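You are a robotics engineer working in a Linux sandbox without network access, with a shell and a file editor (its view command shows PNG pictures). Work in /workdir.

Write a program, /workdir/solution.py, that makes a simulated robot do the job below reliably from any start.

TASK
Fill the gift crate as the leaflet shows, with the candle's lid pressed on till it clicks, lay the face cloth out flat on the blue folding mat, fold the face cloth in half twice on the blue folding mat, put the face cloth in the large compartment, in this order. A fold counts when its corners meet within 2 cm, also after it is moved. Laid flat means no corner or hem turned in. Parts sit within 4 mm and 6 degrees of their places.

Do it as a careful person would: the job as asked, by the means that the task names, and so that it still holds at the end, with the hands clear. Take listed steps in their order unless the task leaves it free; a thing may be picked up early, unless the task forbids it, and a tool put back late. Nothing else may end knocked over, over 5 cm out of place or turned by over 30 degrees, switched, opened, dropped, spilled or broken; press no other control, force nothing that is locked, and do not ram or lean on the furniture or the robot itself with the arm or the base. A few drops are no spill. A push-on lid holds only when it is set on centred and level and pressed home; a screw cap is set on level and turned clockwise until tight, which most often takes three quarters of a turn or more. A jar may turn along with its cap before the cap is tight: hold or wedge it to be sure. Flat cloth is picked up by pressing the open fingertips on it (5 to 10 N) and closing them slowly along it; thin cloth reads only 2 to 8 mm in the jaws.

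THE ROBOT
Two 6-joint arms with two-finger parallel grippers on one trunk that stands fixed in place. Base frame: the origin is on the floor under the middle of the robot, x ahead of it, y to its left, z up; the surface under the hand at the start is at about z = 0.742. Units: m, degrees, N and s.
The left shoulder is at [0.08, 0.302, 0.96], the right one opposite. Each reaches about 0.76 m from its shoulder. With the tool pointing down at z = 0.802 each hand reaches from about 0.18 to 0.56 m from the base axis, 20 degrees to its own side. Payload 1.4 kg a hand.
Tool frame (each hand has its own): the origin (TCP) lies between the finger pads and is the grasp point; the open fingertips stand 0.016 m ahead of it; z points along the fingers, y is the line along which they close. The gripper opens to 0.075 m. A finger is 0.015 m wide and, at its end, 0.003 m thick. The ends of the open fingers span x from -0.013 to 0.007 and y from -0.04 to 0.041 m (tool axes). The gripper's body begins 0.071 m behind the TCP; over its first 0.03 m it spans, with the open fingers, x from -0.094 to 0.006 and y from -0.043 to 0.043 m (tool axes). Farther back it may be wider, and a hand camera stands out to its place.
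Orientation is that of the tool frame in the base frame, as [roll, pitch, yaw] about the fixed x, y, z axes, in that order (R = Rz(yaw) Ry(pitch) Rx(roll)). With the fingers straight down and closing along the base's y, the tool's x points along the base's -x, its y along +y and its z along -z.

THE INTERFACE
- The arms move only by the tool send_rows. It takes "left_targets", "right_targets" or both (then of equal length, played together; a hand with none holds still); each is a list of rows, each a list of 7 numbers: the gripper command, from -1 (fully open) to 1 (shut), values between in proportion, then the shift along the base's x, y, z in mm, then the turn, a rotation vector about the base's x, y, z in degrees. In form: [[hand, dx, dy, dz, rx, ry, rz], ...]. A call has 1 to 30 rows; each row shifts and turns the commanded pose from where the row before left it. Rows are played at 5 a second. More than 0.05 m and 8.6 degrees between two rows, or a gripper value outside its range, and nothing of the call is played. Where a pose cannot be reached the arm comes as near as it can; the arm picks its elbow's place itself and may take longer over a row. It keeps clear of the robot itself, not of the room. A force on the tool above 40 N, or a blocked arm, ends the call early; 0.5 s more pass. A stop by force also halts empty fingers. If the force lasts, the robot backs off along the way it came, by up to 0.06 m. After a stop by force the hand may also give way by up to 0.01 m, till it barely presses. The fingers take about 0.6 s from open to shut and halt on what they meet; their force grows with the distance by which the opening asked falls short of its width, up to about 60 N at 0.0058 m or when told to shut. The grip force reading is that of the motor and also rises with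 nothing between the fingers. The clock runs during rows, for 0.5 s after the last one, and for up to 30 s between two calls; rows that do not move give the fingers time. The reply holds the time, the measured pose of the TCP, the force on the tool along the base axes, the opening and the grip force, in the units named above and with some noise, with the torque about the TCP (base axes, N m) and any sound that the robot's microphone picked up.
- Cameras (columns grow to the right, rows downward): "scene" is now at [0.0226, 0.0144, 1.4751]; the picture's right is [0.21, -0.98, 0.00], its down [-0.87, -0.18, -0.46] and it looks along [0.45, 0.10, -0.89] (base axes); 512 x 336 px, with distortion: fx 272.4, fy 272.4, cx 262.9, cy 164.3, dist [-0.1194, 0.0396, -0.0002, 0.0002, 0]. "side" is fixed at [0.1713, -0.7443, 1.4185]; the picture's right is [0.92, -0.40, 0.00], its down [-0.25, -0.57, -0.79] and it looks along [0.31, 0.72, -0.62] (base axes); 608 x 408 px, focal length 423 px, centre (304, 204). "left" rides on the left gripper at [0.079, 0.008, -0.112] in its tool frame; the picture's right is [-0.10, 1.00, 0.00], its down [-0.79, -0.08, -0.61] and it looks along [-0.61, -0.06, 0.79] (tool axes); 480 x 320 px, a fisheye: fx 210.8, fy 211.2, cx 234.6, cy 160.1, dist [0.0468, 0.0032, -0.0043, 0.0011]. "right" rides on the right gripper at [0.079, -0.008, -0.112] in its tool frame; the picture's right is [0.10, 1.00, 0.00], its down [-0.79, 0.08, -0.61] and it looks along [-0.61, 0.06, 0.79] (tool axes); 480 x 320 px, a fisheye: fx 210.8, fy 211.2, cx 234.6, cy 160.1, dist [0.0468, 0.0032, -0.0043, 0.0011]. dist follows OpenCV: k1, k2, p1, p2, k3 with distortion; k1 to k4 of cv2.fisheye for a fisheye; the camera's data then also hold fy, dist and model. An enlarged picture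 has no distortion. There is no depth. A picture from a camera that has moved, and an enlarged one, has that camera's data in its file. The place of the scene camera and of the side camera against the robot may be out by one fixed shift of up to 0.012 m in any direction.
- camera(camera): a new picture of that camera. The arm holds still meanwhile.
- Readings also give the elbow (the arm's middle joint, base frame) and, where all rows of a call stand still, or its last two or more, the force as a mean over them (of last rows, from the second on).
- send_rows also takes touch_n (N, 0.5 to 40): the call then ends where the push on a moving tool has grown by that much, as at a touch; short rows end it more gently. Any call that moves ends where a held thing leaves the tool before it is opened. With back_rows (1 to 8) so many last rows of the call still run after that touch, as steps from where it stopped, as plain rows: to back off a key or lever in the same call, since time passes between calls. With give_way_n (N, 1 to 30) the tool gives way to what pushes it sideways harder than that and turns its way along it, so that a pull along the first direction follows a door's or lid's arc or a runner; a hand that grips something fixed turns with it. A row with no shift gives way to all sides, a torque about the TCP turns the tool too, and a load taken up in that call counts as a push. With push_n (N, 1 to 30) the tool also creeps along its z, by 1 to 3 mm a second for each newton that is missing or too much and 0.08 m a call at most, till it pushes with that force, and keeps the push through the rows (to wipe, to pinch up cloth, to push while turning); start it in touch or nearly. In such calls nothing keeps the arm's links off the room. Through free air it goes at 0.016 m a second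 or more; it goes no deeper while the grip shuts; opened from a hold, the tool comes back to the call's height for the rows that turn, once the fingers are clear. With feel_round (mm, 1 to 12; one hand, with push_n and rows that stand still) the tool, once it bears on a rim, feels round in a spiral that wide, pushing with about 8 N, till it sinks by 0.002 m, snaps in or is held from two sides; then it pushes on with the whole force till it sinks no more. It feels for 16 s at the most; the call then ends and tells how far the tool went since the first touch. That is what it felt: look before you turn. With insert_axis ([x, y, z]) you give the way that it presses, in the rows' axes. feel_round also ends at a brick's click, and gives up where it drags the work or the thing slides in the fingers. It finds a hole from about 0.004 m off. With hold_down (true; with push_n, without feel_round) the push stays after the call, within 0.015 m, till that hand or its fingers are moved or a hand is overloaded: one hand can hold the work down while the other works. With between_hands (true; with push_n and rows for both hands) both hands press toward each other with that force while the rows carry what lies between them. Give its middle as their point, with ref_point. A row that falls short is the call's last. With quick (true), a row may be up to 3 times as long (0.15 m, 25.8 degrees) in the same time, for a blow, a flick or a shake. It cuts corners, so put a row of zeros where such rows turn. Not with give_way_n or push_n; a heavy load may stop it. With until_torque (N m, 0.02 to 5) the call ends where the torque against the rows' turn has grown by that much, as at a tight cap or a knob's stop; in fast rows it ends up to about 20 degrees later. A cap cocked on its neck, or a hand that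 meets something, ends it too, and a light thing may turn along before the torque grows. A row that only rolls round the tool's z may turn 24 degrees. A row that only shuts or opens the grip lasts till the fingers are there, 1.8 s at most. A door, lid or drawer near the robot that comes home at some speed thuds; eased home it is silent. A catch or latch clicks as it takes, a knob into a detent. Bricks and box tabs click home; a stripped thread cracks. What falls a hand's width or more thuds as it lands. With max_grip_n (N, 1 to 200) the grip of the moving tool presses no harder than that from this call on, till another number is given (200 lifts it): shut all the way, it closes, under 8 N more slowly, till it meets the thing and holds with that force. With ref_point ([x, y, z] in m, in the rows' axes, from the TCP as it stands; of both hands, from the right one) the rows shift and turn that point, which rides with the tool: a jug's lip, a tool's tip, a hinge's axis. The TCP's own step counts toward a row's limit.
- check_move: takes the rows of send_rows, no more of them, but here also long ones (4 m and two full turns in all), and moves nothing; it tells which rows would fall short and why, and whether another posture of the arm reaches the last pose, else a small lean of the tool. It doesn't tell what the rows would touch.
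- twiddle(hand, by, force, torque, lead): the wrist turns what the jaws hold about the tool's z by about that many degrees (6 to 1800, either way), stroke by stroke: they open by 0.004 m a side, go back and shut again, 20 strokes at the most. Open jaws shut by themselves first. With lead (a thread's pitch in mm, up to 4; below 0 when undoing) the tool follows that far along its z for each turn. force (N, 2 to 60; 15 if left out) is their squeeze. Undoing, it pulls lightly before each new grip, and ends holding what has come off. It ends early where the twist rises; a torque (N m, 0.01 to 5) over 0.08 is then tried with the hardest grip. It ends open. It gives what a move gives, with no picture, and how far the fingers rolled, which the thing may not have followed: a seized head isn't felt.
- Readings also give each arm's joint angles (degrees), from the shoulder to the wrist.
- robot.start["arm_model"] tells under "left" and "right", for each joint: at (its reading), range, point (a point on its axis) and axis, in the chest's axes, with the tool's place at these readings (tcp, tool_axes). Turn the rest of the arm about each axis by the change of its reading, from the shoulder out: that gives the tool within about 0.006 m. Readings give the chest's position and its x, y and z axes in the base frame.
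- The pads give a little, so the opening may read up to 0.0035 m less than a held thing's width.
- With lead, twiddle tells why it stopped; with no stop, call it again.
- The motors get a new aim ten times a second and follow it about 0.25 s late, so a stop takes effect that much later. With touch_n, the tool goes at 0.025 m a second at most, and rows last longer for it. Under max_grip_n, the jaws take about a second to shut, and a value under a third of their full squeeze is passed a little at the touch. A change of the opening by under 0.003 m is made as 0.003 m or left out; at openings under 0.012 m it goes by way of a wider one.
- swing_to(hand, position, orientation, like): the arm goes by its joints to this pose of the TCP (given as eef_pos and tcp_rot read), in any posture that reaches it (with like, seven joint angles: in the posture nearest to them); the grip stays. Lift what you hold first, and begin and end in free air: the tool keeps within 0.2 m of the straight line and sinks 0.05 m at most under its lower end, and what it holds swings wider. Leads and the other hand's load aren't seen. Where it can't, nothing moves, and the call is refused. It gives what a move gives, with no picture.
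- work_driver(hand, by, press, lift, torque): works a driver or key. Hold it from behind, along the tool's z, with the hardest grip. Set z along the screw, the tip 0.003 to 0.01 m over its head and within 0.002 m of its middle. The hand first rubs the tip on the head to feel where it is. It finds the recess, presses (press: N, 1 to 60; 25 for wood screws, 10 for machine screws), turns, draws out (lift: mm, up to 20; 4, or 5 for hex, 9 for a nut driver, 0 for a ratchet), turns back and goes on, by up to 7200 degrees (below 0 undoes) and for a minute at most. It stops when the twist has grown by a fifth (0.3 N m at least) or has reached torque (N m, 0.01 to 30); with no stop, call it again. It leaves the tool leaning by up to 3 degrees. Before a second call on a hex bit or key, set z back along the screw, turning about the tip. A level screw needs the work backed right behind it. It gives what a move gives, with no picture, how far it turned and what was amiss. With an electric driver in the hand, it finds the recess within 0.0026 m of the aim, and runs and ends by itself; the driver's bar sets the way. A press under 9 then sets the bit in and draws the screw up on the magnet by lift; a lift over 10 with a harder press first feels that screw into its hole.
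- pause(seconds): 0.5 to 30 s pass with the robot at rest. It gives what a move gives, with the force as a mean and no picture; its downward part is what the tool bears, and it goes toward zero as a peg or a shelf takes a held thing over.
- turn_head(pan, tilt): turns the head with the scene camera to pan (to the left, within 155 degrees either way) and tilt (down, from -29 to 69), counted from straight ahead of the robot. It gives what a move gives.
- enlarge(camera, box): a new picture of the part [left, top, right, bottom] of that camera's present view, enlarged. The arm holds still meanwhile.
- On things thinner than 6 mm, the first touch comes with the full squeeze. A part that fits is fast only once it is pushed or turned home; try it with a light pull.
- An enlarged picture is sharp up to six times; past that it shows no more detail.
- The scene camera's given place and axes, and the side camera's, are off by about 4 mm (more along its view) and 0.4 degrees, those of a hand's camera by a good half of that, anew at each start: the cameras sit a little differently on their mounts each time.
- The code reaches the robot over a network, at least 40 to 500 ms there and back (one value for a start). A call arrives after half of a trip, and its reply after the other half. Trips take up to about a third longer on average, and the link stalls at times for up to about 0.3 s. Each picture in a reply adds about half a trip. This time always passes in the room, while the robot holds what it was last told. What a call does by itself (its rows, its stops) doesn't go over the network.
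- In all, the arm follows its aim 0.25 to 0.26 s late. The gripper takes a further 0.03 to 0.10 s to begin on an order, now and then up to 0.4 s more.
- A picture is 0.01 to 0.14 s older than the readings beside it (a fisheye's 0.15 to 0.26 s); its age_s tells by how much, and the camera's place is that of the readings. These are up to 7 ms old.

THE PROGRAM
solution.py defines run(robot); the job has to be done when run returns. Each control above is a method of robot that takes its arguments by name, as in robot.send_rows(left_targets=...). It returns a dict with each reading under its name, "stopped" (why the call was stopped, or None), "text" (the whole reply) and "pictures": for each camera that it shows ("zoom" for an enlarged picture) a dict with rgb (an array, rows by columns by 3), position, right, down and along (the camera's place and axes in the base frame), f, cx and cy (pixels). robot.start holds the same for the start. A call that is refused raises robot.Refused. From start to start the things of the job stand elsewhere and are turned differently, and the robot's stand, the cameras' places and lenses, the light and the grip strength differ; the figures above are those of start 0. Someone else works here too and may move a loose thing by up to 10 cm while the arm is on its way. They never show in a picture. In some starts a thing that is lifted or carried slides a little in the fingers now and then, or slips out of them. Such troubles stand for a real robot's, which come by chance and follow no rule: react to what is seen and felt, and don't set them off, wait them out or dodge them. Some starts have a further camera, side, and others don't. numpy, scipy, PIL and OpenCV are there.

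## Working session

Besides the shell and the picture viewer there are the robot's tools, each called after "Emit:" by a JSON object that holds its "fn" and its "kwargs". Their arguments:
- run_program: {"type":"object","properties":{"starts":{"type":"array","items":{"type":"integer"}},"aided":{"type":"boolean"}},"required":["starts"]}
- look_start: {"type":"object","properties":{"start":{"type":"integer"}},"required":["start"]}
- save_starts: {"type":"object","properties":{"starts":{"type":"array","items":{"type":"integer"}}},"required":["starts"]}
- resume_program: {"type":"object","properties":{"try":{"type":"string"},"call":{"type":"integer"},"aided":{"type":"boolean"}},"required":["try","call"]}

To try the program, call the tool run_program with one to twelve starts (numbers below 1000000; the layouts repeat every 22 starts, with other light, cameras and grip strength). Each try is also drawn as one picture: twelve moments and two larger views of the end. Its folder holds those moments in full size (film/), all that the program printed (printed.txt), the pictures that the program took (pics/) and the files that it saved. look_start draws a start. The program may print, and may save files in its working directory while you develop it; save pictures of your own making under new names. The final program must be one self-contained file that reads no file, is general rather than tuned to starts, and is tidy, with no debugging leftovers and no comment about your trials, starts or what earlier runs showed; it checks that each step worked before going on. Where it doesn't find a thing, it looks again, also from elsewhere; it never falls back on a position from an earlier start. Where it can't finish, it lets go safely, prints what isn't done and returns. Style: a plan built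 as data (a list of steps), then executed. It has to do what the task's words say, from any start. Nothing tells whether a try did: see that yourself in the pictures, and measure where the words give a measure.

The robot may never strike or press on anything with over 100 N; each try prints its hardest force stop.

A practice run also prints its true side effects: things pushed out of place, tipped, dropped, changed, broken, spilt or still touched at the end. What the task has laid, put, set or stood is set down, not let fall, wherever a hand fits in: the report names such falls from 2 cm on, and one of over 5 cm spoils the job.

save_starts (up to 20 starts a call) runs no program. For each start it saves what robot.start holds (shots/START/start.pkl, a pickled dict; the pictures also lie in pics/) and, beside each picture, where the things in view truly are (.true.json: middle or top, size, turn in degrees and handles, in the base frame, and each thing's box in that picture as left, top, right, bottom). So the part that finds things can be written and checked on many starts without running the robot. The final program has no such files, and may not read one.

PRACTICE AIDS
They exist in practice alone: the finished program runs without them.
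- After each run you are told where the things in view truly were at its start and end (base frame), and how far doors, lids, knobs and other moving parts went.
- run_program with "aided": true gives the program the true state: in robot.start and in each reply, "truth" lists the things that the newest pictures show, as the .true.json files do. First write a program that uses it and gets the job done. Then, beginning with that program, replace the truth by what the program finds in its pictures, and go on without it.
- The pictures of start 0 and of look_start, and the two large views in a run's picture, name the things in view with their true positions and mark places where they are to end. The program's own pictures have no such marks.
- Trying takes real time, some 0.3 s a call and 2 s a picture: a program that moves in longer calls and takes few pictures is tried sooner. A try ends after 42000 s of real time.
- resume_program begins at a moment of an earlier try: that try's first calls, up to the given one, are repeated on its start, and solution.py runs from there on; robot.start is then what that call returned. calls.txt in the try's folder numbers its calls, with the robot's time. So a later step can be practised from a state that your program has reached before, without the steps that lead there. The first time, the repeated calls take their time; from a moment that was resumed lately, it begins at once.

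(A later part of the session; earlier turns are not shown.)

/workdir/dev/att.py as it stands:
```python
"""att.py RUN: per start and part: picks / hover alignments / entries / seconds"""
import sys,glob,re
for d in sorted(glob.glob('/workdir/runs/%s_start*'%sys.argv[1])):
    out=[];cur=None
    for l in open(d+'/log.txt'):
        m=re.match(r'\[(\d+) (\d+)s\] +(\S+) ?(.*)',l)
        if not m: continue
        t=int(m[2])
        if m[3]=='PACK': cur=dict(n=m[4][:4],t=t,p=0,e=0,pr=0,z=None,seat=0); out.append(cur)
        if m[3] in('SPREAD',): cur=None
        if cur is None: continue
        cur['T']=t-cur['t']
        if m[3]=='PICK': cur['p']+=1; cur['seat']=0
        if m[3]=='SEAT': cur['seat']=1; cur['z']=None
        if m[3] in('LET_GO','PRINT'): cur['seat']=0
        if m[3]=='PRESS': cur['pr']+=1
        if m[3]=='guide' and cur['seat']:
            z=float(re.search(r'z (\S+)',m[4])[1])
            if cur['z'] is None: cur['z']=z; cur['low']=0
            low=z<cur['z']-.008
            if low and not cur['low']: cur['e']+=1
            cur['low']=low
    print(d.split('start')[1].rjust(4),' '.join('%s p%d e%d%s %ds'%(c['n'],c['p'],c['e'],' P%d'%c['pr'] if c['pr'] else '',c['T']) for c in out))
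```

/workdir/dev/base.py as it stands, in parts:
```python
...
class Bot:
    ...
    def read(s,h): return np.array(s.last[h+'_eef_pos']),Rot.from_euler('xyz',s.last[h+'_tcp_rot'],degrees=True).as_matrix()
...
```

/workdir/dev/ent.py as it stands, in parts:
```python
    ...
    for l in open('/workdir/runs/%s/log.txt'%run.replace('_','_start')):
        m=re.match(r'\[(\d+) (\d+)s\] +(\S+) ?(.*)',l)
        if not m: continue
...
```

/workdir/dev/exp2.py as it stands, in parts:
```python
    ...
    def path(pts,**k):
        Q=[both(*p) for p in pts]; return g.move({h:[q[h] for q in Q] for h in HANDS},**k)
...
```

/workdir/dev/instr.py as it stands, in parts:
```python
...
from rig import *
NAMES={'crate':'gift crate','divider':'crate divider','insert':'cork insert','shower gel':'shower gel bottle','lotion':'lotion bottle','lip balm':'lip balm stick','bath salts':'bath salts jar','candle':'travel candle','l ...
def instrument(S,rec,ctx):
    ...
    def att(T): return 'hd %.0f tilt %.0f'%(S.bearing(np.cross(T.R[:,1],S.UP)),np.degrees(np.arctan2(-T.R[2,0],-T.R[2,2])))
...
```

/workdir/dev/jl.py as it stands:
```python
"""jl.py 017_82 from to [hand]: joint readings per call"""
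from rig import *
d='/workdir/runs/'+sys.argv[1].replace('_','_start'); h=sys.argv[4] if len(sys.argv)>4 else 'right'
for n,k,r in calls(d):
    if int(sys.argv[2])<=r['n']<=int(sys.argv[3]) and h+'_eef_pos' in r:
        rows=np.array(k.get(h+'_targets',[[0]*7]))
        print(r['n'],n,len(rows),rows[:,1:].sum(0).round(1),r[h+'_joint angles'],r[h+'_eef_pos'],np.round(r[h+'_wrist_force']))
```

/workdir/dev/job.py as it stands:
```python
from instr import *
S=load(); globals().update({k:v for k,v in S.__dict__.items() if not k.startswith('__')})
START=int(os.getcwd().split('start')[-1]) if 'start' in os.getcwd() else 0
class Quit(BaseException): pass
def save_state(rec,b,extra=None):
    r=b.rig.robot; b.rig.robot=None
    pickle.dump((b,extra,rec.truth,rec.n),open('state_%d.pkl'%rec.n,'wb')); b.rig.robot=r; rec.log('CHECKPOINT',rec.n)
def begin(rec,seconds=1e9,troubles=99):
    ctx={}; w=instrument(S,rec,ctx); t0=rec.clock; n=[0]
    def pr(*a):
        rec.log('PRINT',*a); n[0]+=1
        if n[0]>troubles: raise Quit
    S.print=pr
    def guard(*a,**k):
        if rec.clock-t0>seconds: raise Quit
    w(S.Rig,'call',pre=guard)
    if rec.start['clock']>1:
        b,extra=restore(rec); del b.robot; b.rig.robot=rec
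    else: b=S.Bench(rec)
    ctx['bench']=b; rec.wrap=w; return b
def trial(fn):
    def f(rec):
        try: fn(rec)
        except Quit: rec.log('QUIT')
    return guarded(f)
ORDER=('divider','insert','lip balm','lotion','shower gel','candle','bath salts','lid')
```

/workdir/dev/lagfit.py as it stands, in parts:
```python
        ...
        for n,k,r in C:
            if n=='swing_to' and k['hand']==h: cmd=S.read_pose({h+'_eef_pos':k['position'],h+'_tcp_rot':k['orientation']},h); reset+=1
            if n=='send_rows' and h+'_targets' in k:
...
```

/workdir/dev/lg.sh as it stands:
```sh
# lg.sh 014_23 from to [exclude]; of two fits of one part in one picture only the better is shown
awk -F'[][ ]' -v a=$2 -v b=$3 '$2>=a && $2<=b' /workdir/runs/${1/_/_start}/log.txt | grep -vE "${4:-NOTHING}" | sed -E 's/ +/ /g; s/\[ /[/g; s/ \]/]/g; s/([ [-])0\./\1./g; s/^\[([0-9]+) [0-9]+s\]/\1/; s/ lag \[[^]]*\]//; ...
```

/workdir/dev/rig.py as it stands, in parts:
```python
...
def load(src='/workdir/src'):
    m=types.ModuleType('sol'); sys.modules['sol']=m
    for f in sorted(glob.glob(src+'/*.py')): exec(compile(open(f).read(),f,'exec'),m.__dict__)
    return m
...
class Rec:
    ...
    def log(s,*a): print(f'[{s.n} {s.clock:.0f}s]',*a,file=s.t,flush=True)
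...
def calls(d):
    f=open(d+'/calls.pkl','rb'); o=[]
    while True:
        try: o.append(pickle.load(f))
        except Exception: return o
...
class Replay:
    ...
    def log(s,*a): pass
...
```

```bash
cd /workdir; bash dev/lg.sh 017_65 188 196 'spot|CHECK|grip \{' | head -30; ls dev/*.py | tr '\n' ' '; sed -n 1,200p src/c_parts.py
```

```text
188 r z .7872 off [-.4 -.1 -.6] [.1 .1 .2] F [- -1 2] o .0549
189 SEAT
190 travel r [.591 -.403 .836] m 12.2 o .0366
191 candle q .88 [-.1 .4 .3] .9° err [2.9 -1.4 .6] lean 16.8/18
191 candle q .88 [-.1 .4 .3] .9° err [2.9 -1.5 .6] lean 16.8/18
191 insert q .20 [-.6 -6.4 .4] .7° err [-.5 -6 .2] yaw .6 lean .2/0
191 insert q .60 [6.8 -2.4 4.2] .3° err [6.9 -2 4] yaw .2 lean .2/0
191 rel [-6.6 2.7 32.4] lean 16.7 
192 r z .8266 off [.9 .8 2.2] [.2 -.3 .1] F [-2 1 -1] o .0366
193 candle q .88 [-  ] .0° err [4.3 -2.5 .2] lean 18.0/19
193 candle q .88 [-  ] .0° err [4.3 -2.5 .2] lean 18.0/19
193 insert q .36 [-3.3 -.3 -.5] .1° err [3.6 -2.3 3.5] yaw .2 lean .1/0
193 insert q .42 [-3.6 -8.9 -] .1° err [3.3 -10.8 4] yaw .2 lean .2/0
193 rel [-1.6 .7 26.1] lean 17.8 
194 r z .8089 off [8 -.2 13.5] [-.3 -2.1 ] F [-3 -1 14] o .0366
195 candle q .85 [ .1 .1] 1.0° err [.2 .2 -4.4] lean 1.2/2
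195 candle q .85 [ .1 .1] 1.0° err [.2 .2 -4.4] lean 1.2/2
195 insert q .07 [.2 -2.7 -.1] .0° err [7 -4.7 3.9] yaw .2 lean .2/0
195 insert q .11 [-10.8 -7.1 -.2] .1° err [-3.9 -9.1 3.8] yaw .1 lean .2/0
195 rel [12.5 -.8 19.4] lean 1.3 
196 r z .8267 off [- -.3 .5] [-.1 .3 -.2] F [4 -1 -1] o .0366
dev/appr.py dev/att.py dev/base.py dev/cal0.py dev/cal1.py dev/cl.py dev/clothlog.py dev/col.py dev/corners.py dev/data.py dev/dry.py dev/ed.py dev/ent.py dev/exp1.py dev/exp2.py dev/heaps.py dev/instr.py dev/jl.py dev/job.py dev/kp.py dev/kp2.py dev/lag.py dev/lag2.py dev/lag3.py dev/lag4.py dev/lagev.py dev/lagfit.py dev/lay.py dev/meas.py dev/mkstate.py dev/mock.py dev/mockc.py dev/mont.py dev/mv.py dev/rig.py dev/rp.py dev/show.py dev/tr.py dev/x.py dev/x_crate.py 

# ---------------------------------------------------------------- the parts

@dataclass
class Solid:
    """A box or an upright cylinder in its part's frame."""
    centre: np.ndarray
    half: np.ndarray
    round: bool

    def distance(self, points):
        off = np.abs(points - self.centre)
        off = np.stack([norm(off[..., :2]), off[..., 2]], -1) - self.half[1:] if self.round else off - self.half
        return norm(np.maximum(off, 0)) + np.minimum(off.max(-1), 0)

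    def blocks(self, points, ends):
        """Whether the lines from the points to their ends pass through it."""
        start, step, half = points - self.centre, ends - points + 1e-12, self.half - 0.0004
        enter, leave = np.sort([(-half - start) / step, (half - start) / step], 0)
        if self.round:
            speed = norm(step[:, :2])
            nearest = -dot(start[:, :2], step[:, :2]) / speed ** 2
            miss = norm(start[:, :2] + nearest[:, None] * step[:, :2])
            within = np.sqrt(np.maximum(half[0] ** 2 - miss ** 2, 0)) / speed
            enter[:, 0], leave[:, 0] = nearest - within, nearest + within
        return np.maximum(enter.max(1), 0) < np.minimum(leave.min(1), 1)

    def rim(self, end, spacing, ease=0.0):
        """Points round its top (end = 1) or bottom (end = -1), each with the edge's direction."""
        if self.round:
            angle = np.linspace(0, 2 * np.pi, int(2 * np.pi * self.half[0] / spacing) + 4, endpoint=False)
            out = np.c_[np.cos(angle), np.sin(angle), 0 * angle]
            return np.c_[self.centre + (out + end * UP) * (self.half - ease), np.cross(UP, out)]
        return np.concatenate([self.line((sign * out + end * UP) * self.half, along, spacing)
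                               for out, along in ((EX, EY), (EY, EX)) for sign in (-1, 1)])

    def line(self, middle, along, spacing):
        count = int(2 * (self.half @ along) / spacing) + 6
        shares = (np.arange(count)[:, None] + 0.5) * 2 / count - 1
        return np.c_[self.centre + middle + shares * along * self.half, np.tile(along, (count, 1))]

    def sides(self, eye, spacing):
        """Points on its upright edges, or on the outline of its round wall as the eye sees it."""
        if self.round:
            toward = at_height(eye - self.centre, 0)
            angle = np.degrees(np.arccos(min(self.half[0] / norm(toward), 1)))
            middles = [direction(bearing(toward) + sign * angle) for sign in (-1, 1)]
        else:
            middles = [a * EX + b * EY for a in (-1, 1) for b in (-1, 1)]
        return np.concatenate([self.line(middle * self.half, UP, spacing) for middle in middles])


def box(x, y, z, is_round=False):
    """A solid from its spans in millimetres; a single number is a half width."""
    low, high = np.transpose([span if np.ndim(span) else (-span, span) for span in (x, y, z)]) / 1000
    return Solid((low + high) / 2, np.abs(high - low) / 2, is_round)


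def cylinder(radius, z, x=0.0):
    return box((x - radius, x + radius), radius, z, True)


@dataclass(eq=False)
class Part:
    """A rigid thing. Its frame stands at the middle of its foot.

    `drawn` are the solids whose edges show in pictures, `rims` those of which only the top edge shows.
    """
    name: str
    colour: str
    solids: list
    drawn: list = None
    rims: list = ()
    holes: list = ()
    pose: Pose = None
    seated_in: "Part" = None

    def __post_init__(self):
        self.drawn = self.drawn or self.solids
        self.round = self.solids[0].round
        self.half = np.max([solid.centre + solid.half for solid in self.solids], 0) * (1, 1, 0.5)
        self.height = 2 * self.half[2]
        self.middle = UP * self.half[2]
        self.hull = np.concatenate([solid.rim(end, 0.008) for solid in self.drawn for end in (-1, 1)])[:, :3]

    def distance(self, points):
        local = self.pose.local(points)
        return np.max([np.min([solid.distance(local) for solid in self.solids], 0)]
                      + [-hole.distance(local) for hole in self.holes], 0)

    def blocks(self, pose, points, ends):
        points, ends = pose.local(points), pose.local(ends)
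        return np.any([solid.blocks(points, ends) for solid in self.solids], 0)

    def edges(self, pose, eye, others=()):
        """Points on the edges that the eye sees, and their directions."""
        spacing = norm(self.half) / 30
        ease = 0.0003 * self.round
        outline = np.concatenate([solid.rim(end, spacing, ease) for solid in self.drawn for end in (-1, 1)]
                                 + [solid.sides(pose.local(eye), spacing) for solid in self.drawn])
        if self.round:
            points = pose(outline[:, :3])
            outline = outline[~self.blocks(pose, points, 2 * points - eye)]
        edges = np.concatenate([outline] + [solid.rim(1, spacing) for solid in self.rims])
        points = pose(edges[:, :3])
        hidden = self.blocks(pose, points, eye)
        for other in others:
            hidden |= other.blocks(other.pose, points, eye)
        return points[~hidden], edges[~hidden, 3:] @ pose.R.T


HOLDER_FLOOR = 0.005
CRATE_FLOOR = 0.006
COMPARTMENT = np.array([-0.034, 0, 0])

# for each item: its hole's place along the insert, and the hole's radius, in millimetres
HOLES = {"shower gel": (-74.2, 14.8), "lotion": (-38.6, 14.8), "lip balm": (-8.0, 9.8),
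         "bath salts": (25.6, 17.8), "candle": (69.2, 19.8)}


def make_parts():
    bottle = [cylinder(14, (0, 60)), cylinder(9.3, (68, 82))]
    shoulder = [cylinder(13.9, (50, 64)), cylinder(11.5, (60, 69))]
    candle = [cylinder(19, (0, 36))]
    walls = [solid for s in (-1, 1) for solid in (
        box((s * 131, s * 137), 102, (0, 46)), box(137, (s * 96, s * 102), (0, 46)),
        box((58.5, 62.5), (s * 91, s * 97), (0, 46)), box((69.5, 73.5), (s * 91, s * 97), (0, 46)))]
    return {part.name: part for part in (
        Part("crate", "wood", walls + [box(137, 102, (0, 6))], [box(137, 102, (0, 46))], [box(131, 96, (6, 46))]),
        Part("divider", "white", [box(95, 3, (0, 52))]),
        Part("insert", "cork", [box(94.5, 26, (0, 26))],
             rims=[cylinder(radius, (12, 26), x) for x, radius in HOLES.values()],
             holes=[cylinder(radius, (12, 60), x) for x, radius in HOLES.values()]),
        Part("shower gel", "blue", bottle + shoulder, bottle),
        Part("lotion", "green", bottle + shoulder, bottle),
        Part("lip balm", "orange", [cylinder(9, (0, 68))]),
        Part("bath salts", "purple", [cylinder(17, (0, 62))]),
        Part("candle", "gold", candle + [cylinder(17.6, (30, 44))], candle, [cylinder(16.4, (40, 44))]),
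        Part("lid", "gold", [cylinder(19.6, (0, 12.7))]))}


# ---------------------------------------------------------------- finding parts in pictures

@dataclass
class Sighting:
    """A fitted pose, its covariance, and the share of the part's visible edges that bear it out."""
    pose: Pose
    doubt: np.ndarray
    quality: float


def best_of(sightings):
    return max(filter(None, sightings), key=lambda sighting: sighting.quality, default=None)


def doubt(across, height, lean, yaw):
    """Covariance of a shift in millimetres and a turn in degrees about a part's middle, in the room's axes."""
    return np.diag(np.r_[np.array([across, across, height]) / 1000, np.radians([lean, lean, yaw])] ** 2 + 1e-12)


def displaced(part, pose, twist):
    middle, turn = pose(part.middle), rotation(twist[3:])
    return Pose(turn @ (pose.p - middle) + middle + twist[:3], turn @ pose.R)


def edge_profiles(view, part, pose, others, spread):
    """Searches across each visible edge of the part.

    Gives how a twist moves the edges, in pixels, and for every offset searched the way to the nearest edge seen.
    """
    points, along = part.edges(pose, view.pose.p, others)
    pixels = view.project(points)
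    keep = view.contains(pixels, 4) & ~view.lookup(view.fingers, pixels)
    points, along, pixels = points[keep], along[keep], pixels[keep]
    if len(points) < 20:
        return None, None
    tangent = unit(view.project(points + 1e-4 * along) - pixels)
    normal = tangent[:, ::-1] * (1, -1)
    per_shift = np.stack([dot(view.project(points + 1e-5 * e) - pixels, normal) / 1e-5 for e in np.eye(3)], 1)
    slope = np.c_[per_shift, np.cross(points - pose(part.middle), per_shift)]
    reach = int(min(3 * norm(slope @ spread).max(), 90)) + 5
    offsets = np.arange(-reach - 1, reach + 2)
    grid = (pixels[:, None] + offsets[:, None] * normal[:, None]).astype(np.float32)
    right, down = (cv2.remap(image, grid[..., 0], grid[..., 1], cv2.INTER_LINEAR) for image in view.gradients)
    strength, sideways = (norm(right * d[:, :1, None] + down * d[:, 1:, None]) for d in (normal, tangent))
    before, here, after = strength[:, :-2], strength[:, 1:-1], strength[:, 2:]
    peak = ((here > before) & (here >= after) & (here > view.grain) & (here > 2 * sideways[:, 1:-1])
            & (here > 0.45 * ndimage.maximum_filter1d(here, 9)))
    places = offsets[1:-1] + (after - before) / (2 * np.maximum(2 * here - before - after, 1e-9))
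    below = np.maximum.accumulate(np.where(peak, places, -1e3), 1) - offsets[1:-1]
    above = np.minimum.accumulate(np.where(peak, places, 1e3)[:, ::-1], 1)[:, ::-1] - offsets[1:-1]
    return slope, np.where(np.abs(below) < np.abs(above), below, above)


def best_twist(slope, gaps, spread):
    """Random search, coarse to fine, for the twist that brings most edges onto edges in the picture."""
    random = np.random.default_rng(0)
    rows = thin_out(np.arange(len(gaps)), 140)
    moves, reach, misses = (slope @ spread)[rows], gaps.shape[1] // 2, np.abs(gaps)
```

```bash
cd /workdir; sed -n 200,290p src/c_parts.py; cat dev/tr.py | head -30; grep -E "track (insert|crate)" runs/017_start65/log.txt | awk -F'[][ ]' '$2>160 && $2<191' | cut -c1-120
```

```text
    moves, reach, misses = (slope @ spread)[rows], gaps.shape[1] // 2, np.abs(gaps)
    best = np.zeros((1, 6))
    for size in (1.2, 0.5, 0.25, 0.12, 0.06):
        tries = np.r_[best, best[random.integers(len(best), size=900)] + size * random.normal(size=(900, 6))]
        at = np.clip(np.rint(tries @ moves.T).astype(int) + reach, 0, 2 * reach)
        tolerance = max(1.5, size * reach / 7)
        cost = np.minimum(misses[rows, at] / tolerance, 1).mean(1) + 0.004 * dot(tries, tries)
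        best = tries[np.argsort(cost)[:15]]
    return spread @ best[0]


def track(view, part, guess, uncertainty, others=()):
    """Fits the part's edges to the picture, starting from a guess with that covariance."""
    spread, twist = np.linalg.cholesky(uncertainty), np.zeros(6)
    others = [other for other in others if other is not part and other.pose is not None]
    for share, tolerance in ((1, 0), (0.3, 0), (0, 3.0), (0, 2.0), (0, 1.5), (0, 1.5)):
        slope, gaps = edge_profiles(view, part, displaced(part, guess, twist), others, spread * share)
        if slope is None:
            return Sighting(guess, uncertainty, 0.0)
        if share:
            twist = twist + best_twist(slope, gaps, spread * share)
            continue
        gap = gaps[:, gaps.shape[1] // 2]
        blur = np.maximum(1, 0.00025 * norm(slope[:, :3]))
        weighted = slope.T * np.maximum(1 - (gap / (1.5 * tolerance * blur)) ** 2, 0) ** 2 / (1.5 * blur) ** 2
        prior = np.linalg.inv(uncertainty)
        covariance = np.linalg.inv(weighted @ slope + prior)
        twist = twist + covariance @ (weighted @ gap - prior @ twist)
    return Sighting(displaced(part, guess, twist), covariance, (np.abs(gap) < 1.3 * blur).sum() / (len(gap) + 10))


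# colours that may be mistaken for one another
LOOKALIKES = {"cork": ("wood",), "orange": ("wood", "cork"), "gold": ("wood", "cork", "gold"), "white": ("wood", "white")}


def silhouette(view, points):
    mask = np.zeros(view.rgb.shape[:2], np.uint8)
    return cv2.fillConvexPoly(mask, cv2.convexHull(np.rint(view.project(points)).astype(np.int32)), 1) > 0


def resting_poses(part, fallen):
    """The ways in which the part may rest on the table, with its middle over the origin."""
    if fallen:
        turns = [about(UP, yaw) @ about(EY, 90) for yaw in range(0, 360, 15)]
        return [Pose(UP * (TABLE_Z + part.half[0]) - turn @ part.middle, turn) for turn in turns]
    yaws = {"crate": range(-30, 31, 5), "divider": range(-90, 90, 6), "insert": range(-180, 180, 9)}
    return [level(UP * (TABLE_Z + HOLDER_FLOOR * (part.name == "divider")), yaw) for yaw in yaws.get(part.name, [0])]


def rough_poses(view, part, others, fallen):
    """Poses at which the part's outline fits a patch of its colour, best first."""
    mask = view.mask(part.colour) & ~view.mask("table")
    for other in others:
        if other is not part and other.pose is not None and other.colour in LOOKALIKES.get(part.colour, ()):
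            mask &= ~silhouette(view, other.pose(other.hull))
    count, labels, stats, centres = cv2.connectedComponentsWithStats(grow(mask, 5).astype(np.uint8))
    found = []
    for blob in 1 + np.argsort(-stats[1:, 4])[:12]:
        for rest in resting_poses(part, fallen):
            middle = rest(part.middle)
            spot = view.on_plane(centres[blob], middle[2])
            outline = view.project(rest(part.hull) + spot - middle) - centres[blob]
            outline = cv2.convexHull(np.rint(outline).astype(np.int32))
            area, size = cv2.contourArea(outline), np.abs(outline).max() + 6
            if norm(spot[:2]) > 1.05 or area < 12 or stats[blob, 4] < 0.15 * area:
                break
            inside = cv2.fillConvexPoly(np.zeros((2 * size + 1,) * 2, np.uint8), outline + size, 1) > 0
            ring = grow(inside, 11) & ~inside
            kernel = (inside / inside.sum() - ring / ring.sum()).astype(np.float32)
            left, top, width, height = stats[blob, :4]
            window = np.pad(mask, size)[top:top + height + 2 * size, left:left + width + 2 * size]
            _, score, _, at = cv2.minMaxLoc(cv2.matchTemplate(window.astype(np.float32), kernel, cv2.TM_CCORR))
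            if score > 0.2:
                found.append((score, rest.shifted(view.on_plane(np.add(at, (left, top)), middle[2]) - middle)))
    poses = []
    for _, pose in sorted(found, key=lambda item: -item[0]):
        if all(norm(pose.p - other.p) > 0.02 or pose.angle_to(other) > 20 for other in poses):
            poses.append(pose)
    return poses[:4]


def spot(view, part, others, fallen=False):
    """The best sighting of the part anywhere in the picture, or None."""
    uncertainty = doubt(6, 1, 0, 0 if part.round and not fallen else 5)
    sightings = [track(view, part, pose, uncertainty, others) for pose in rough_poses(view, part, others, fallen)]
    sightings = [sighting for sighting in sightings if view.contains(view.project(sighting.pose(part.hull))).mean() > 0.85]
    for twin in (other for other in others if other.colour == part.colour and other is not part):
        sightings = [sighting for sighting in sightings if np.median(twin.distance(sighting.pose(part.hull))) > 0.015]
    return best_of(sightings)
"""tr.py cols scale 012_23:calls ... : overlays of the logged fits (RE=1: refit with current code)"""
import sys; sys.path.insert(0,'/workdir/dev')
from job import *
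from show import sheet
_C={}
def run_calls(d):
    if d not in _C: _C.clear(); _C[d]={c[2]['n']:c for c in calls('/workdir/runs/'+d.replace('_','_start'))}
    return _C[d]
def fits(d):
    f=open('/workdir/runs/'+d.replace('_','_start')+'/tracks.pkl','rb'); o=[]
    while True:
        try: o.append({**pickle.load(f),'d':d})
        except Exception: return o
def view_of(t):
    r=unpack(run_calls(t['d'])[t['n']][2]); v=View(list(r['pictures'].values())[0],t['gains']); v.pose=Pose(*t['view']); v.truth={x['name']:x for x in r.get('truth',[])}; return v
def world_of(t):
    P=make_parts(); P['holder']=Part("holder","",[box(45,25,(0,17))])
    for n,p in t['others'].items():
        if n in P: P[n].pose=Pose(*p)
    return P
def overlay(v,part,pose,others=(),im=None):
    if im is None: im=(np.clip(v.rgb,0,1)*255).astype(np.uint8).copy()
    others=[o for o in others if o is not part and o.pose is not None]
    p,_=part.edges(pose,v.pose.p,others); u=v.project(p); u=u[v.contains(u,4)&~v.lookup(v.fingers,u)]
    sl,gaps=edge_profiles(v,part,pose,others,np.zeros((6,6)))[:2]
    if sl is None: return im
    for (x,y),g in zip(u,gaps[:,gaps.shape[1]//2]): cv2.circle(im,(int(x*8+.5),int(y*8+.5)),7,(0,255,255) if abs(g)<1.3 else (255,0,0),-1,cv2.LINE_AA,3)
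    return im
if __name__=='__main__':
    cols=int(sys.argv[1]); sc=float(sys.argv[2]); ims={}
[161 244s]    track insert q 0.84 moved [-1.4 -0.  -0.7] 0.2° err [ 2.4  0.2 -0.1] yaw 0.0 lean 0.3/0
[164 247s]    track insert q 0.71 moved [-0.6  0.4 -0.6] 0.2° err [ 1.8  0.7 -0.7] yaw 0.1 lean 0.5/0
[166 249s]    track insert q 0.79 moved [ 1.4 -0.1  0.2] 0.1° err [ 3.2  0.5 -0.5] yaw -0.0 lean 0.5/0
[168 253s]    track insert q 0.54 moved [-0.6 -0.2  0.1] 0.1° err [ 2.6 -0.6 -0.4] yaw -0.1 lean 0.5/0
[168 253s]    track insert q 0.54 moved [-0.7 -0.2  0.1] 0.1° err [ 2.5 -0.6 -0.4] yaw -0.1 lean 0.5/0
[170 254s]    track insert q 0.53 moved [-0.8  0.5 -1.3] 0.2° err [ 1.8 -0.1 -1.7] yaw -0.3 lean 0.6/0
[170 254s]    track insert q 0.53 moved [-1.   0.5 -1.3] 0.2° err [ 1.6 -0.1 -1.7] yaw -0.3 lean 0.6/0
[174 260s]    track crate q 0.89 moved [ 0.1 -0.1 -0. ] 0.0° err [ 0.5  0.3 -0.7] yaw 0.0 lean 0.0/0
[175 260s]    track insert q 0.84 moved [2.4 0.  0.5] 0.2° err [ 0.1  0.4 -0.2] yaw -0.0 lean 0.2/0
[175 260s]    track insert q 0.84 moved [-0.5 -0.2 -0. ] 0.3° err [ 1.4 -0.3 -1.8] yaw -0.2 lean 0.3/0
```

```bash
cd /workdir/dev; sed -n 31,50p tr.py; python3 tr.py 3 0.6 017_65:191,193,262 017_44:193 017_54:159 017_89:116
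```

```text
    for a in sys.argv[3:]:
        d,sel=(a+':1-9999').split(':')[:2]
        for t in fits(d):
            if any(int(p.split('-')[0])<=t['n']<=int(p.split('-')[-1]) for p in sel.split(',')):
                v=view_of(t); P=world_of(t); k=f"{d} #{t['n']}"; pose=Pose(*t['pose'])
                if os.environ.get('RE'): pose=track(v,P[t['part']],Pose(*t['guess']),t['unc'],P.values()).pose
                ims[k]=overlay(v,P[t['part']],pose,P.values(),ims.get(k))
    sheet(list(ims.items()),'/workdir/view/a.png',cols,int(480*sc),int(320*sc)); print(len(ims))
6
```

View /workdir/view/a.png

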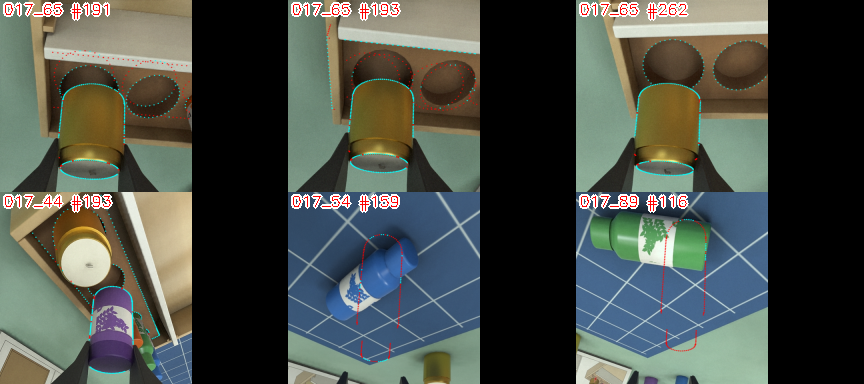

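```bash
cd /workdir; bash dev/lg.sh 017_54 147 166 'CHECK|grip \{|crate' | cut -c1-110; bash dev/lg.sh 017_89 112 190 'CHECK|grip \{|crate| rel |insert| [lr] z ' | cut -c1-110 | uniq -w 14
```

```text
147 ! send_rows stopped in row 9 (left hand): the held thing left the tool; the commanded pose is now the meas
147 PRINT shower gel: a hand was stopped on its way: stopped in row 9 (left hand): the held thing left the too
147 FREE_HANDS
153 FIND shower gel
156 spot shower gel False q .61 err [-28.9 -.5 24.9] lean .0/90
157 shower gel q .55 [6.6 .7 .2] .0° err [-22.3 .1 25.2] lean .0/90
157 PICK shower gel right hd 40 tilt 40 -> hd -1 tilt 40 tip [3.6  70.5] w .018600000000000002 final True
158 travel r [.467 .004 .854] m 47.9 o .0339
159 shower gel q .16 [4.4 -1.4 3.7] .2° err [-18 -1.3 28.9] lean .2/90
159 PRINT shower gel: the shower gel is no longer where it was
159 FREE_HANDS
163 FIND shower gel
164 shower gel q .54 [.1 - -] .0° err [-22.2 .1 25.1] lean .0/90
164 PICK shower gel right hd 40 tilt 40 -> hd -1 tilt 40 tip [3.6  70.5] w .018600000000000002 final True
165 travel r [.468 .004 .854] m 47.9 o .0339
166 shower gel q .11 [2.4 -2.9 5] .0° err [-19.8 -2.8 30.2] lean .0/90
166 PRINT shower gel: the shower gel is no longer where it was
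166 FREE_HANDS
112 LET_GO
114 PICK lotion right hd 30 tilt 43 -> hd 0 tilt 40 tip [3.6  70.5] w .018600000000000002 final True
115 travel r [.38 -.018 .869] m 54.4 o .033
116 lotion q .09 [-8.1 2.4 -2.4] .0° err [-20.4 26.2 38.8] lean 7.2/90
116 PRINT lotion: the lotion is no longer where it was
116 FREE_HANDS
120 FIND lotion
121 lotion q .17 [-3.6 -7 -] .0° err [-15.9 16.8 41.2] lean 7.3/90
124 spot lotion False q .45 err [-13.5 -21.4 24.8] lean .0/90
125 lotion q .83 [-3.9 5.2 .7] .1° err [1 .1 -1.3] lean 90.0/90
125 PICK lotion right hd -54 tilt -30 -> hd 40 tilt 60 tip [7.4  46] w .028 final False
126 travel r [.409 -.055 .798] m 29.6 o .045
127 lotion q .08 [-11.5 -3.9 -.5] .3° err [-17.5 -96.8 -1.8] lean 90.0/90
127 PRINT lotion: the lotion is no longer where it was
127 FREE_HANDS
131 FIND lotion
132 lotion q .06 [4.3 1 .1] .9° err [-1.7 -91.9 -1.3] lean 90.0/90
135 spot lotion False q .46 err [9.6 -.2 24.9] lean .0/90
136 lotion q .88 [-.3 -.2 .7] .0° err [1.4  -1.4] lean 90.0/90
136 PICK lotion left hd -10 tilt -10 -> hd -120 tilt -10 tip [11.2  36] w .028 final False
137 travel l [.408 .05 .799] m 6.2 o .0426
138 lotion q .77 [-3.1 .4 3] .3° err [-1.7 .4 1.6] lean 90.1/90
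140 SET_DOWN
141 travel l [.364 -.001 .777] m 30.8 o .0268
142 lotion q .83 [-.7 -.4 -.1] 1.1° err [-.9 -.3 2.3] lean 90.7/90
143 LET_GO
145 PICK lotion left hd -120 tilt -30 -> hd -40 tilt 60 tip [7.4  46] w .028 final False
146 travel l [.357 -.012 .801] m 9.7 o .0429
148 lotion q .74 [-1.9 -.9 1.5] .1° err [-1.3 - 2.8] lean 90.1/90
150 SET_DOWN
151 travel l [.362  .817] m 34.6 o .027
152 lotion q .74 [-.2 .2 -1.5] 2.0° err [-.6 -.2 .3] lean 1.2/1
153 LET_GO
155 PICK lotion right hd 40 tilt 40 -> hd 0 tilt 40 tip [3.6  70.5] w .018600000000000002 final True
156 travel r [.362 -.003 .855] m 53.6 o .0359
157 lotion q .77 [-.5 4.5 3.9] .6° err [-1.3 4.3 3.3] lean .4/0
159 SEAT
160 ! send_rows stopped in row 9 (right hand): the held thing left the tool; the commanded pose is now the mea
160 PRINT lotion: a hand was stopped on its way: stopped in row 9 (right hand): the held thing left the tool; 
160 FREE_HANDS
165 FIND lotion
168 spot lotion True q .80 err [1.7 -.8 -2.1] lean 90.0/90
169 lotion q .83 [ .3 .4] .1° err [1.8 -.5 -1.7] lean 90.0/90
169 PICK lotion left hd -160 tilt -20 -> hd -40 tilt 70 tip [9.3  70.5] w .018600000000000002 final False
170 travel l [.378 -.086 .799] m 17.9 o .0338
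172 lotion q .79 [-2.8 -.8 4.7] .1° err [-1.1 -1.3 3] lean 89.9/90
174 SET_DOWN
175 travel l [.362 - .839] m 28.8 o .0174
176 lotion q .76 [-.2 -.1 -3.2] 1.7° err [-1.2 .2 1.4] lean .5/1
177 LET_GO
179 PICK lotion right hd 41 tilt 40 -> hd 0 tilt 40 tip [3.6  70.5] w .018600000000000002 final True
180 travel r [.364 -.003 .855] m 53.8 o .0343
181 lotion q .70 [-3 6.2 3.7] 1.0° err [-1.1 2.9 3.4] lean .7/0
183 SEAT
184 travel r [.601 -.335 .873] m 6.2 o .0177
185 lotion q .81 [-.7 .5 1.1] 1.4° err [1.1 -.2 1.1] lean 17.9/19
188 lotion q .76 [ .1 .1] .1° err [1.2 -.4 1.1] lean 19.1/20
190 lotion q .81 [-.1 - ] .0° err [.8 -.1 .5] lean 18.2/19
```

```bash
cd /workdir; bash dev/lg.sh 017_89 105 115 'CHECK|crate| rel |insert' | cut -c1-110; cd dev; python3 - <<'E'
from rig import *
for n,k,r in calls('/workdir/runs/017_start89'):
    if 108<r['n']<137:
        for t in r.get('truth',[]):
            if t['name']=='lotion bottle' and r['pictures']: print(r['n'],t['centre'],t['tilt'],t['yaw'],end=' | ')
E
echo; for d in ../runs/017_start*; do awk '/SET_DOWN/{f=1} f&&/track/{t=$0} f&&/guide/{match(t,/lean.*/); l=substr(t,RSTART+5); match(t,/track [a-z]+/); n=substr(t,RSTART+6,3); match($0,/F \[[^]]*\]/); split(substr($0,RSTART+3,RLENGTH-4),a," "); printf "%s %s F%d, ",n,l,a[3]; f=0}' $d/log.txt; echo; done
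```

```text
105 lip balm q .76 [.2 -.4 .3] .6° err [.8 - -.5] lean .5/0
105 lip balm q .74 [2.8 1 1] 1.1° err [-1.8 1.5 1.6] lean 2.4/0
105 HOME lip balm [ - .3] {'centre': [.585, -.371, .792], 'yaw': 7.0, 'tilt': 0, 'foot_top_z': [.758, .826]}
105 PACK lotion
105 PICK lotion left hd -10 tilt 25 -> hd -40 tilt 25 tip [.8  46] w .028 final False
106 travel l [.599 .204 .853] m 11.7 o .045
107 lotion q .72 [-.5 .9 .4] .2° err [-.6 .6 .4] lean .2/0
108 l z .8008 off [-.6 1 -1.5] [.1 .1 .3] F [-3 1 -] o .045
109 grip {'left': (0.0, .0268, 36.3)}
109 SET_DOWN
110 travel l [.364 -.001 .821] m 51.7 o .0265
111 lotion q .42 [2.5 -.5 3.3] 1.6° err [1.7 -2.1 18.8] lean 1.2/8
111 lotion q .48 [-2 1.7 -.4] 14.7° err [-2.8 .2 15.1] lean 14.3/8
112 l z .7970 off [22.3 -17.1 14.3] [-4.1 -6 -.2] F [2  14] o .0265
112 LET_GO
113 grip {'left': (0.0425, .0426, .1)}
114 l z .8630 off [2.3 .3 -] [- - .4] F [ - -1] o .0426
114 PICK lotion right hd 30 tilt 43 -> hd 0 tilt 40 tip [3.6  70.5] w .018600000000000002 final True
115 travel r [.38 -.018 .869] m 54.4 o .033
111 [0.37, -0.002, 0.787] 8 134.0 | 116 [0.406, -0.047, 0.756] 90 -144.0 | 120 [0.406, -0.047, 0.756] 90 -144.0 | 121 [0.406, -0.047, 0.756] 90 -144.0 | 122 [0.406, -0.047, 0.756] 90 -144.0 | 123 [0.406, -0.047, 0.756] 90 -144.0 | 124 [0.406, -0.047, 0.756] 90 -144.0 | 125 [0.406, -0.047, 0.756] 90 -144.0 | 127 [0.413, 0.046, 0.756] 90 81.0 | 131 [0.413, 0.046, 0.756] 90 81.0 | 132 [0.413, 0.046, 0.756] 90 81.0 | 133 [0.413, 0.046, 0.756] 90 81.0 | 134 [0.413, 0.046, 0.756] 90 81.0 | 135 [0.413, 0.046, 0.756] 90 81.0 | 136 [0.413, 0.046, 0.756] 90 81.0 | 
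ins 0.2/0 F11, lip 3.6/2 F14, lot 2.4/1 F17, sho 4.4/1 F15, can 0.8/1 F12, bat 3.5/0 F13, lid 0.8/1 F13, 
lip 2.1/1 F12, lot 2.2/0 F11, sho 2.0/0 F10, can 0.6/1 F10, bat 2.3/1 F12, 
ins 0.2/1 F4, lip 2.6/0 F12, lot 2.3/1 F10, sho 2.2/0 F15, can 0.4/0 F12, bat 4.1/1 F13, lid 1.1/0 F19, 
ins 0.4/0 F2, lot 1.0/1 F13, sho 1.2/1 F15, bat 8.8/3 F24, lid 0.8/1 F11, 
ins 1.5/2 F7, lip 3.8/1 F16, lot 1.3/1 F12, sho 1.7/0 F11, can 1.2/1 F11, can 0.7/2 F14, bat 2.7/1 F14, lid 1.1/0 F13, 
ins 0.1/1 F17, lip 2.6/1 F6, lot 4.0/1 F11, 
ins 0.3/0 F1, ins 0.8/1 F2, lip 4.9/1 F10, lot 3.3/0 F11, sho 1.7/0 F11, can 0.9/0 F16, bat 3.6/0 F10, bat 1.2/179 F10, lid 1.3/2 F4, 
ins 0.8/1 F8, lip 2.0/1 F12, lot 1.3/0 F11, sho 1.8/0 F13, can 0.6/1 F15, can 0.4/1 F17, bat 3.1/4 F13, lid 0.4/1 F18, 
div 0.6/0 F5, 
ins 0.8/1 F10, lip 2.1/1 F14, lot 4.0/1 F14, sho 0.8/0 F12, can 0.9/0 F16, bat 2.8/0 F13, lid 0.8/1 F9, 

ins 0.5/0 F1, lip 2.6/1 F10, lot 14.3/8 F14, lot 90.8/90 F7, lot 2.9/1 F5, lot 1.1/1 F3, sho 2.2/1 F16, can 0.6/1 F13, bat 0.9/1 F3, bat 2.0/1 F7, lid 2.9/2 F10, 
```

```bash
cd /workdir; grep "HOME bath" runs/017_start63/log.txt | cut -c1-200; cd dev; cat > slips.py <<'E'
from rig import *
import re
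from instr import NAMES
for d in sorted(glob.glob('/workdir/runs/0[1-9]*_start*')):
    if not os.path.exists(d+'/log.txt') or d.split('/')[-1]<(sys.argv[1] if len(sys.argv)>1 else '012'): continue
    L=open(d+'/log.txt').read()
    if 'left the tool' not in L: continue
    cur=None; ev=[]; picks=0
    for l in L.split('\n'):
        m=re.match(r'\[(\d+) (\d+)s\] +(\S+) ?(.*)',l)
        if not m: continue
        if m[3]=='PACK': cur=m[4]
        if m[3] in('SPREAD','PERFORM'): cur='cloth'
        if m[3] in('PICK','PERFORM'): picks+=1
        if m[3]=='!' and 'left the tool' in l: ev.append([int(m[1]),cur,picks,re.search(r'row (\d+)',l)[1],None,None])
    if os.path.exists(d+'/calls.pkl'):
      f=open(d+'/calls.pkl','rb'); crate=None
      while True:
        try: n,k,r=pickle.load(f)
        except Exception: break
        T={t['name']:t for t in r.get('truth',[])}; crate=np.array(T['gift crate']['centre']) if 'gift crate' in T else crate
        for e in ev:
            if r['n']==e[0]: h='left' if 'left hand' in r['stopped'] else 'right'; e[4]=h[0]+'%d'%(1000*(r[h+'_eef_pos'][2]-.74))
            if r['n']>e[0]+1 and e[5] is None and NAMES.get(e[1]) in T and r['pictures']: t=T[NAMES[e[1]]]; e[5]='%s t%d'%(((np.array(t['centre'])-[*crate[:2],.74])*1000).round().astype(int).tolist(),t['tilt'])
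    print(d.split('/')[-1].replace('start',''),picks,'picks:','; '.join('%s #%d row %s %s > %s'%tuple(e[1:]) for e in ev))
E
python3 slips.py; ls -d ../runs/01[2-7]*_start* | sed 's/.*start//' | sort -un | wc -l
```

```text
[251 414s] HOME bath salts [-0.  -0.   1.6] {'centre': [0.585, -0.356, 0.789], 'yaw': -132.0, 'tilt': 180, 'foot_top_z': [0.758, 0.82]}
012_24 3 picks: insert #3 row 5 r104 > [229, -146, 13] t0
012_26 12 picks: insert #5 row 5 r108 > [-44, 216, 15] t0
012_35 5 picks: divider #2 row 4 r130 > [-49, 332, 28] t0; divider #3 row 4 r135 > [-5, 355, 28] t0
014_27 6 picks: lotion #6 row 4 l168 > [225, 657, 14] t90
014_29 2 picks: divider #2 row 2 r131 > [100, -5, 30] t91
015_24 14 picks: candle #10 row 8 l68 > [139, 532, 22] t0; candle #12 row 5 r167 > [-109, 266, 21] t90
015_27 12 picks: insert #2 row 5 r155 > [276, -111, 13] t0
016_23 7 picks: cloth #3 row 5 r60 > None
017_49 13 picks: insert #2 row 30 r48 > [-12, 367, 15] t0
017_54 17 picks: shower gel #8 row 9 l78 > [16, 329, 16] t90
017_63 18 picks: insert #2 row 4 r105 > [216, 137, 13] t0; bath salts #14 row 6 r200 > [-85, 302, 19] t90
017_86 3 picks: insert #3 row 5 r100 > [102, 1, 19] t0
017_89 23 picks: insert #2 row 23 r141 > [-96, 369, 15] t0; lotion #11 row 9 r207 > [-63, 303, 16] t90; bath salts #19 row 9 r203 > [-56, 300, 19] t90
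27
```

```bash
cd /workdir
bash dev/lg.sh 017_63 251 430 'CHECK|grip \{|crate|FIND|travel' | awk '/SLIDE/{printf "\n%s %s %s %s %s %s %s %s %s %s %s %s",$1,$5,$6,$7,$8,$9,$10,$11,$12,$13,$14,$15} / [lr] z /{if(++k%2) printf " off %s %s %s",$6,$7,$8} /lid q/{printf " | %s %s %s",$5,$6,$7} /PICK/{printf "\n%s",$0}' | cut -c1-170 | head -24; cat dev/mock.py | head -60
```

```text
251 [15.4 -.6 13] [.86 -.08 -.5] [-60 ] to [.725 .236 | [-2.3 -.5 1.2] off [-.2 1.3 2.1] | [5.1 3.8 .2] | [-1.8 -.5 1.8]
261 [15.4 -.7 13] [.86 -.08 -.5] [-60 ] to [.718 .236 | [-.4 -1] .4° off [-.8 .6 .3] | [5.5 -2.5 .2] | [-1.9 -.6 1.9]
272 [14.9 -.6 13] [.84 -.08 -.54] [-60 ] to [.714 .236 | [ -.1 -1.1] off [-.2 .2 1.1] | [3.9 -4 .1] | [-1.8 -.4 1.9]
283 [15.4 -.7 13] [.86 -.08 -.5] [-60 ] to [.708 .236 | [-.6 -.1 -1.7] off [.2 -.2 1.7] | [4.3 2.1 .2] | [-1.7 -.4 2]
294 [14.9 -.6 13] [.84 -.08 -.54] [-45 ] to [.717 .236 | [-.6 .7 -1.3] off [.1 .2 1.9] | [-4.8 .2 -.2] | [-1.7 -.5 1.9]
305 [14.9 -.6 13] [.84 -.08 -.54] [-45 ] to [.717 .236 | [-.7 .7 -1.6] off [-.2 .1 1.8] | [-4.6 .8 -.2] | [-1.5 -.4 1.9]
315 [14.9 -.6 13] [.84 -.08 -.54] [-60 ] to [.702 .236 | [-.4 .9 -1.4] off [-.2 .3 1.8] | [10 3.3 .4] | [-1.6 -.5 1.9]
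326 [14.9 -.6 13] [.84 -.08 -.54] [-60 ] to [.703 .236 | [-.9 .4 -1.6] off [-.6 -.2 1.6] | [6.4 -3.8 .2] | [-1.3 -.4 1.8]
336 [14.9 -.6 13] [.84 -.08 -.54] [-60 ] to [.703 .236 | [-.3 1.1 -1.7] off [.2 -.2 2.1] | [10.2 4.2 .4] | [-1.4 -.4 1.9]
346 [14.9 -.6 13] [.84 -.08 -.54] [-60 ] to [.703 .236 | [-.3 .8 -1.3] off [-2 -.8 1.4] | [9.7 1.7 .4] | [-1.6 -.5 1.9]
356 [14.9 -.6 13] [.84 -.08 -.54] [-60 ] to [.703 .236 | [-.9 .9 -1.4] off [-1.8 -1.1 1.4] | [9.6 2.1 .4] | [-1.6 -.5 1.9]
367 [14.9 -.6 13] [.84 -.08 -.54] [-60 ] to [.703 .236 | [-.7 .4 -1.6] off [-3 -1.9 1.4] | [9.6 -.1 .4] | [-1.6 -.4 1.9]
378 [14.9 -.6 13] [.84 -.08 -.54] [-60 ] to [.703 .236 | [-.7 .3 -1.4] off [-3.3 -1.4 1.2] | [9.5 -3.1 .3] | [-1.6 -.4 1.9]
389 [14.9 -.6 13] [.84 -.08 -.54] [-60 ] to [.703 .235 | [-.3 1.6 -1.7] off [-3.7 -2.2 1.6] | [9.6 -3.2 .3] | [-1.6 -.4 1.9]
402 [14.9 -.6 13] [.84 -.08 -.54] [-60 ] to [.703 .235 | [-.8 .7 -2.1] off [-3.1 -2.9 2.2] | [7 -1.6 .2] | [-1.6 -.5 1.9]
413 [14.9 -.6 13] [.84 -.08 -.54] [-45 ] to [.716 .235 | [-1 -1.6] .7° off [-3.6 -1.3 1.4] | [-7.7 .6 -.3] | [-1.5 -.4 1.8]
424 PICK lid left hd -10 tilt 55 -> hd -40 tilt 55 tip [6.5  6.5] w .039200000000000006 final False | [-2.8 1.7 -.7] off [-5 -1.7 1]
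"""kinematic dry run with perfect perception"""
import sys; sys.path.insert(0,'/workdir/dev')
from instr import *
import json
from scipy.spatial.transform import Rotation as Rot
def layout(i):
    T={}
    for f in glob.glob(f'/workdir/shots/{i}/pics/*.true.json'):
        for t in json.load(open(f))['things']: T[t['name']]=t
    return T
class Mock:
    Refused=RuntimeError
    def __init__(s,S,i,verbose):
        s.S=S; s.start=pickle.load(open(f'/workdir/shots/{i}/start.pkl','rb')); s.n=0; s.clock=0; s.truth={}; s.v=verbose; s.i=i
        s.P={h:S.read_pose(s.start,h) for h in S.HANDS}; s.o={h:.075 for h in S.HANDS}; s.stop={h:0 for h in S.HANDS}; s.worst=1
    def log(s,*a):
        t=' '.join(str(x) for x in a)
        if s.v or any(k in t for k in('SLIDE','PRINT','HIT')): print(s.i,'[%d %.0f]'%(s.n,s.clock),t)
    def reply(s):
        r=dict(stopped=None,text=s.__dict__.pop('snd',''),pictures={})
        for h,P in s.P.items(): r.update({h+'_eef_pos':P.p,h+'_tcp_rot':Rot.from_matrix(P.R).as_euler('xyz',True),h+'_opening':s.o[h],h+'_wrist_force':[0,0,0],h+'_joint angles':0})
        return r
    def send_rows(s,**k):
        S=s.S; s.n+=1
        for h in S.HANDS:
            for r in k.get(h+'_targets',[]):
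                assert S.norm(np.array(r[1:4]))<=50 and S.norm(np.array(r[4:]))<=8.6,r
                s.P[h]=S.Pose(s.P[h].p+np.array(r[1:4])/1000,S.rotation(np.radians(r[4:]))@s.P[h].R); s.o[h]=max((1-r[0])*.0375,s.stop[h])
                a=s.b.arms[h]; T=a.pose_at(a.chain.inverse(s.P[h])[0])
                for t in s.b.things(a.load):
                    f,b=S.hand_clearance(h,S.stack([T]),s.o[h],[t]); l=S.gaps_to([t],(T@a.held)(a.load.hull),0).min() if a.load and t.name!=S.FITS[a.load.name].host and t.name not in('holder','candle') else 1
                    if min(f[0]+.007*(s.o[h]<.001),b[0],l)<-.0025: s.log('HIT',h,t.name,f,b,l)
        s.clock+=.5+.2*max(len(k.get(h+'_targets',[])) for h in S.HANDS)
        if 'push_n' in k: s.snd='heard: snap'
        if 'feel_round' in k: s.P['right']=s.P['right'].raised(-.008)
        return s.reply()
    def swing_to(s,**k): return s.reply()
    pause=swing_to
def dry(i,verbose=False,shift=0):
    S=load(); T=layout(i); m=Mock(S,i,verbose); b=m.b=S.Bench(m); os.chdir('/tmp')
    for a in b.arms.values(): a.errors[9]=shift/1000; a.errors[3]=np.radians(shift/4.4)
    S.GEAR_PLAY[:]=0
    for a in b.arms.values(): a.lags*=0
    S.track=lambda v,p,g,u,o=():S.Sighting(g,u,1.)
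    S.Rig.look=lambda *a,**k:types.SimpleNamespace(pose=S.Pose())
    w=instrument(S,m,{}); b.mat=S.level(T['blue folding mat']['top'])
    w(S.Packer,'pick',pre=lambda self,p,c:m.stop.__setitem__(c.arm.hand,c.hold.width))
    w(S.Packer,'let_go',post=lambda r,self,a:m.stop.__setitem__(a.hand,0))
    for n,p in b.parts.items(): t=T[NAMES[n]]; p.pose=S.level(S.at_height(t['centre'],t['foot_top_z'][0]),t['yaw']+90*(n=='crate'))
    b.fixtures['holder'].pose=b.parts['divider'].pose.at_height(.74); b.fixtures['heap'].pose=S.level(S.at_height(T['face cloth']['centre'],.74))
    b.fixtures['leaflet'].pose=S.level(b.mat([.29+.08*(i==19),0,0]))@S.Pose(R=S.about(S.EY,15))
    b.rig.move(S.PARKED); k=S.Packer(b); t=time.process_time()
    try:
        for n in('divider','insert','lip balm','lotion','shower gel','candle','bath salts','lid'): k.pack(n)
    except S.Failed as e: print('FAILED',e)
    print(i,'clock %.0f cpu %.1f'%(m.clock,time.process_time()-t))
if __name__=='__main__':
    if len(sys.argv)>2: dry(int(sys.argv[2]),True,float(sys.argv[1]))
    else:
        for i in eval(os.environ.get('L','range(22)')): dry(i,False,float(sys.argv[1]))
```

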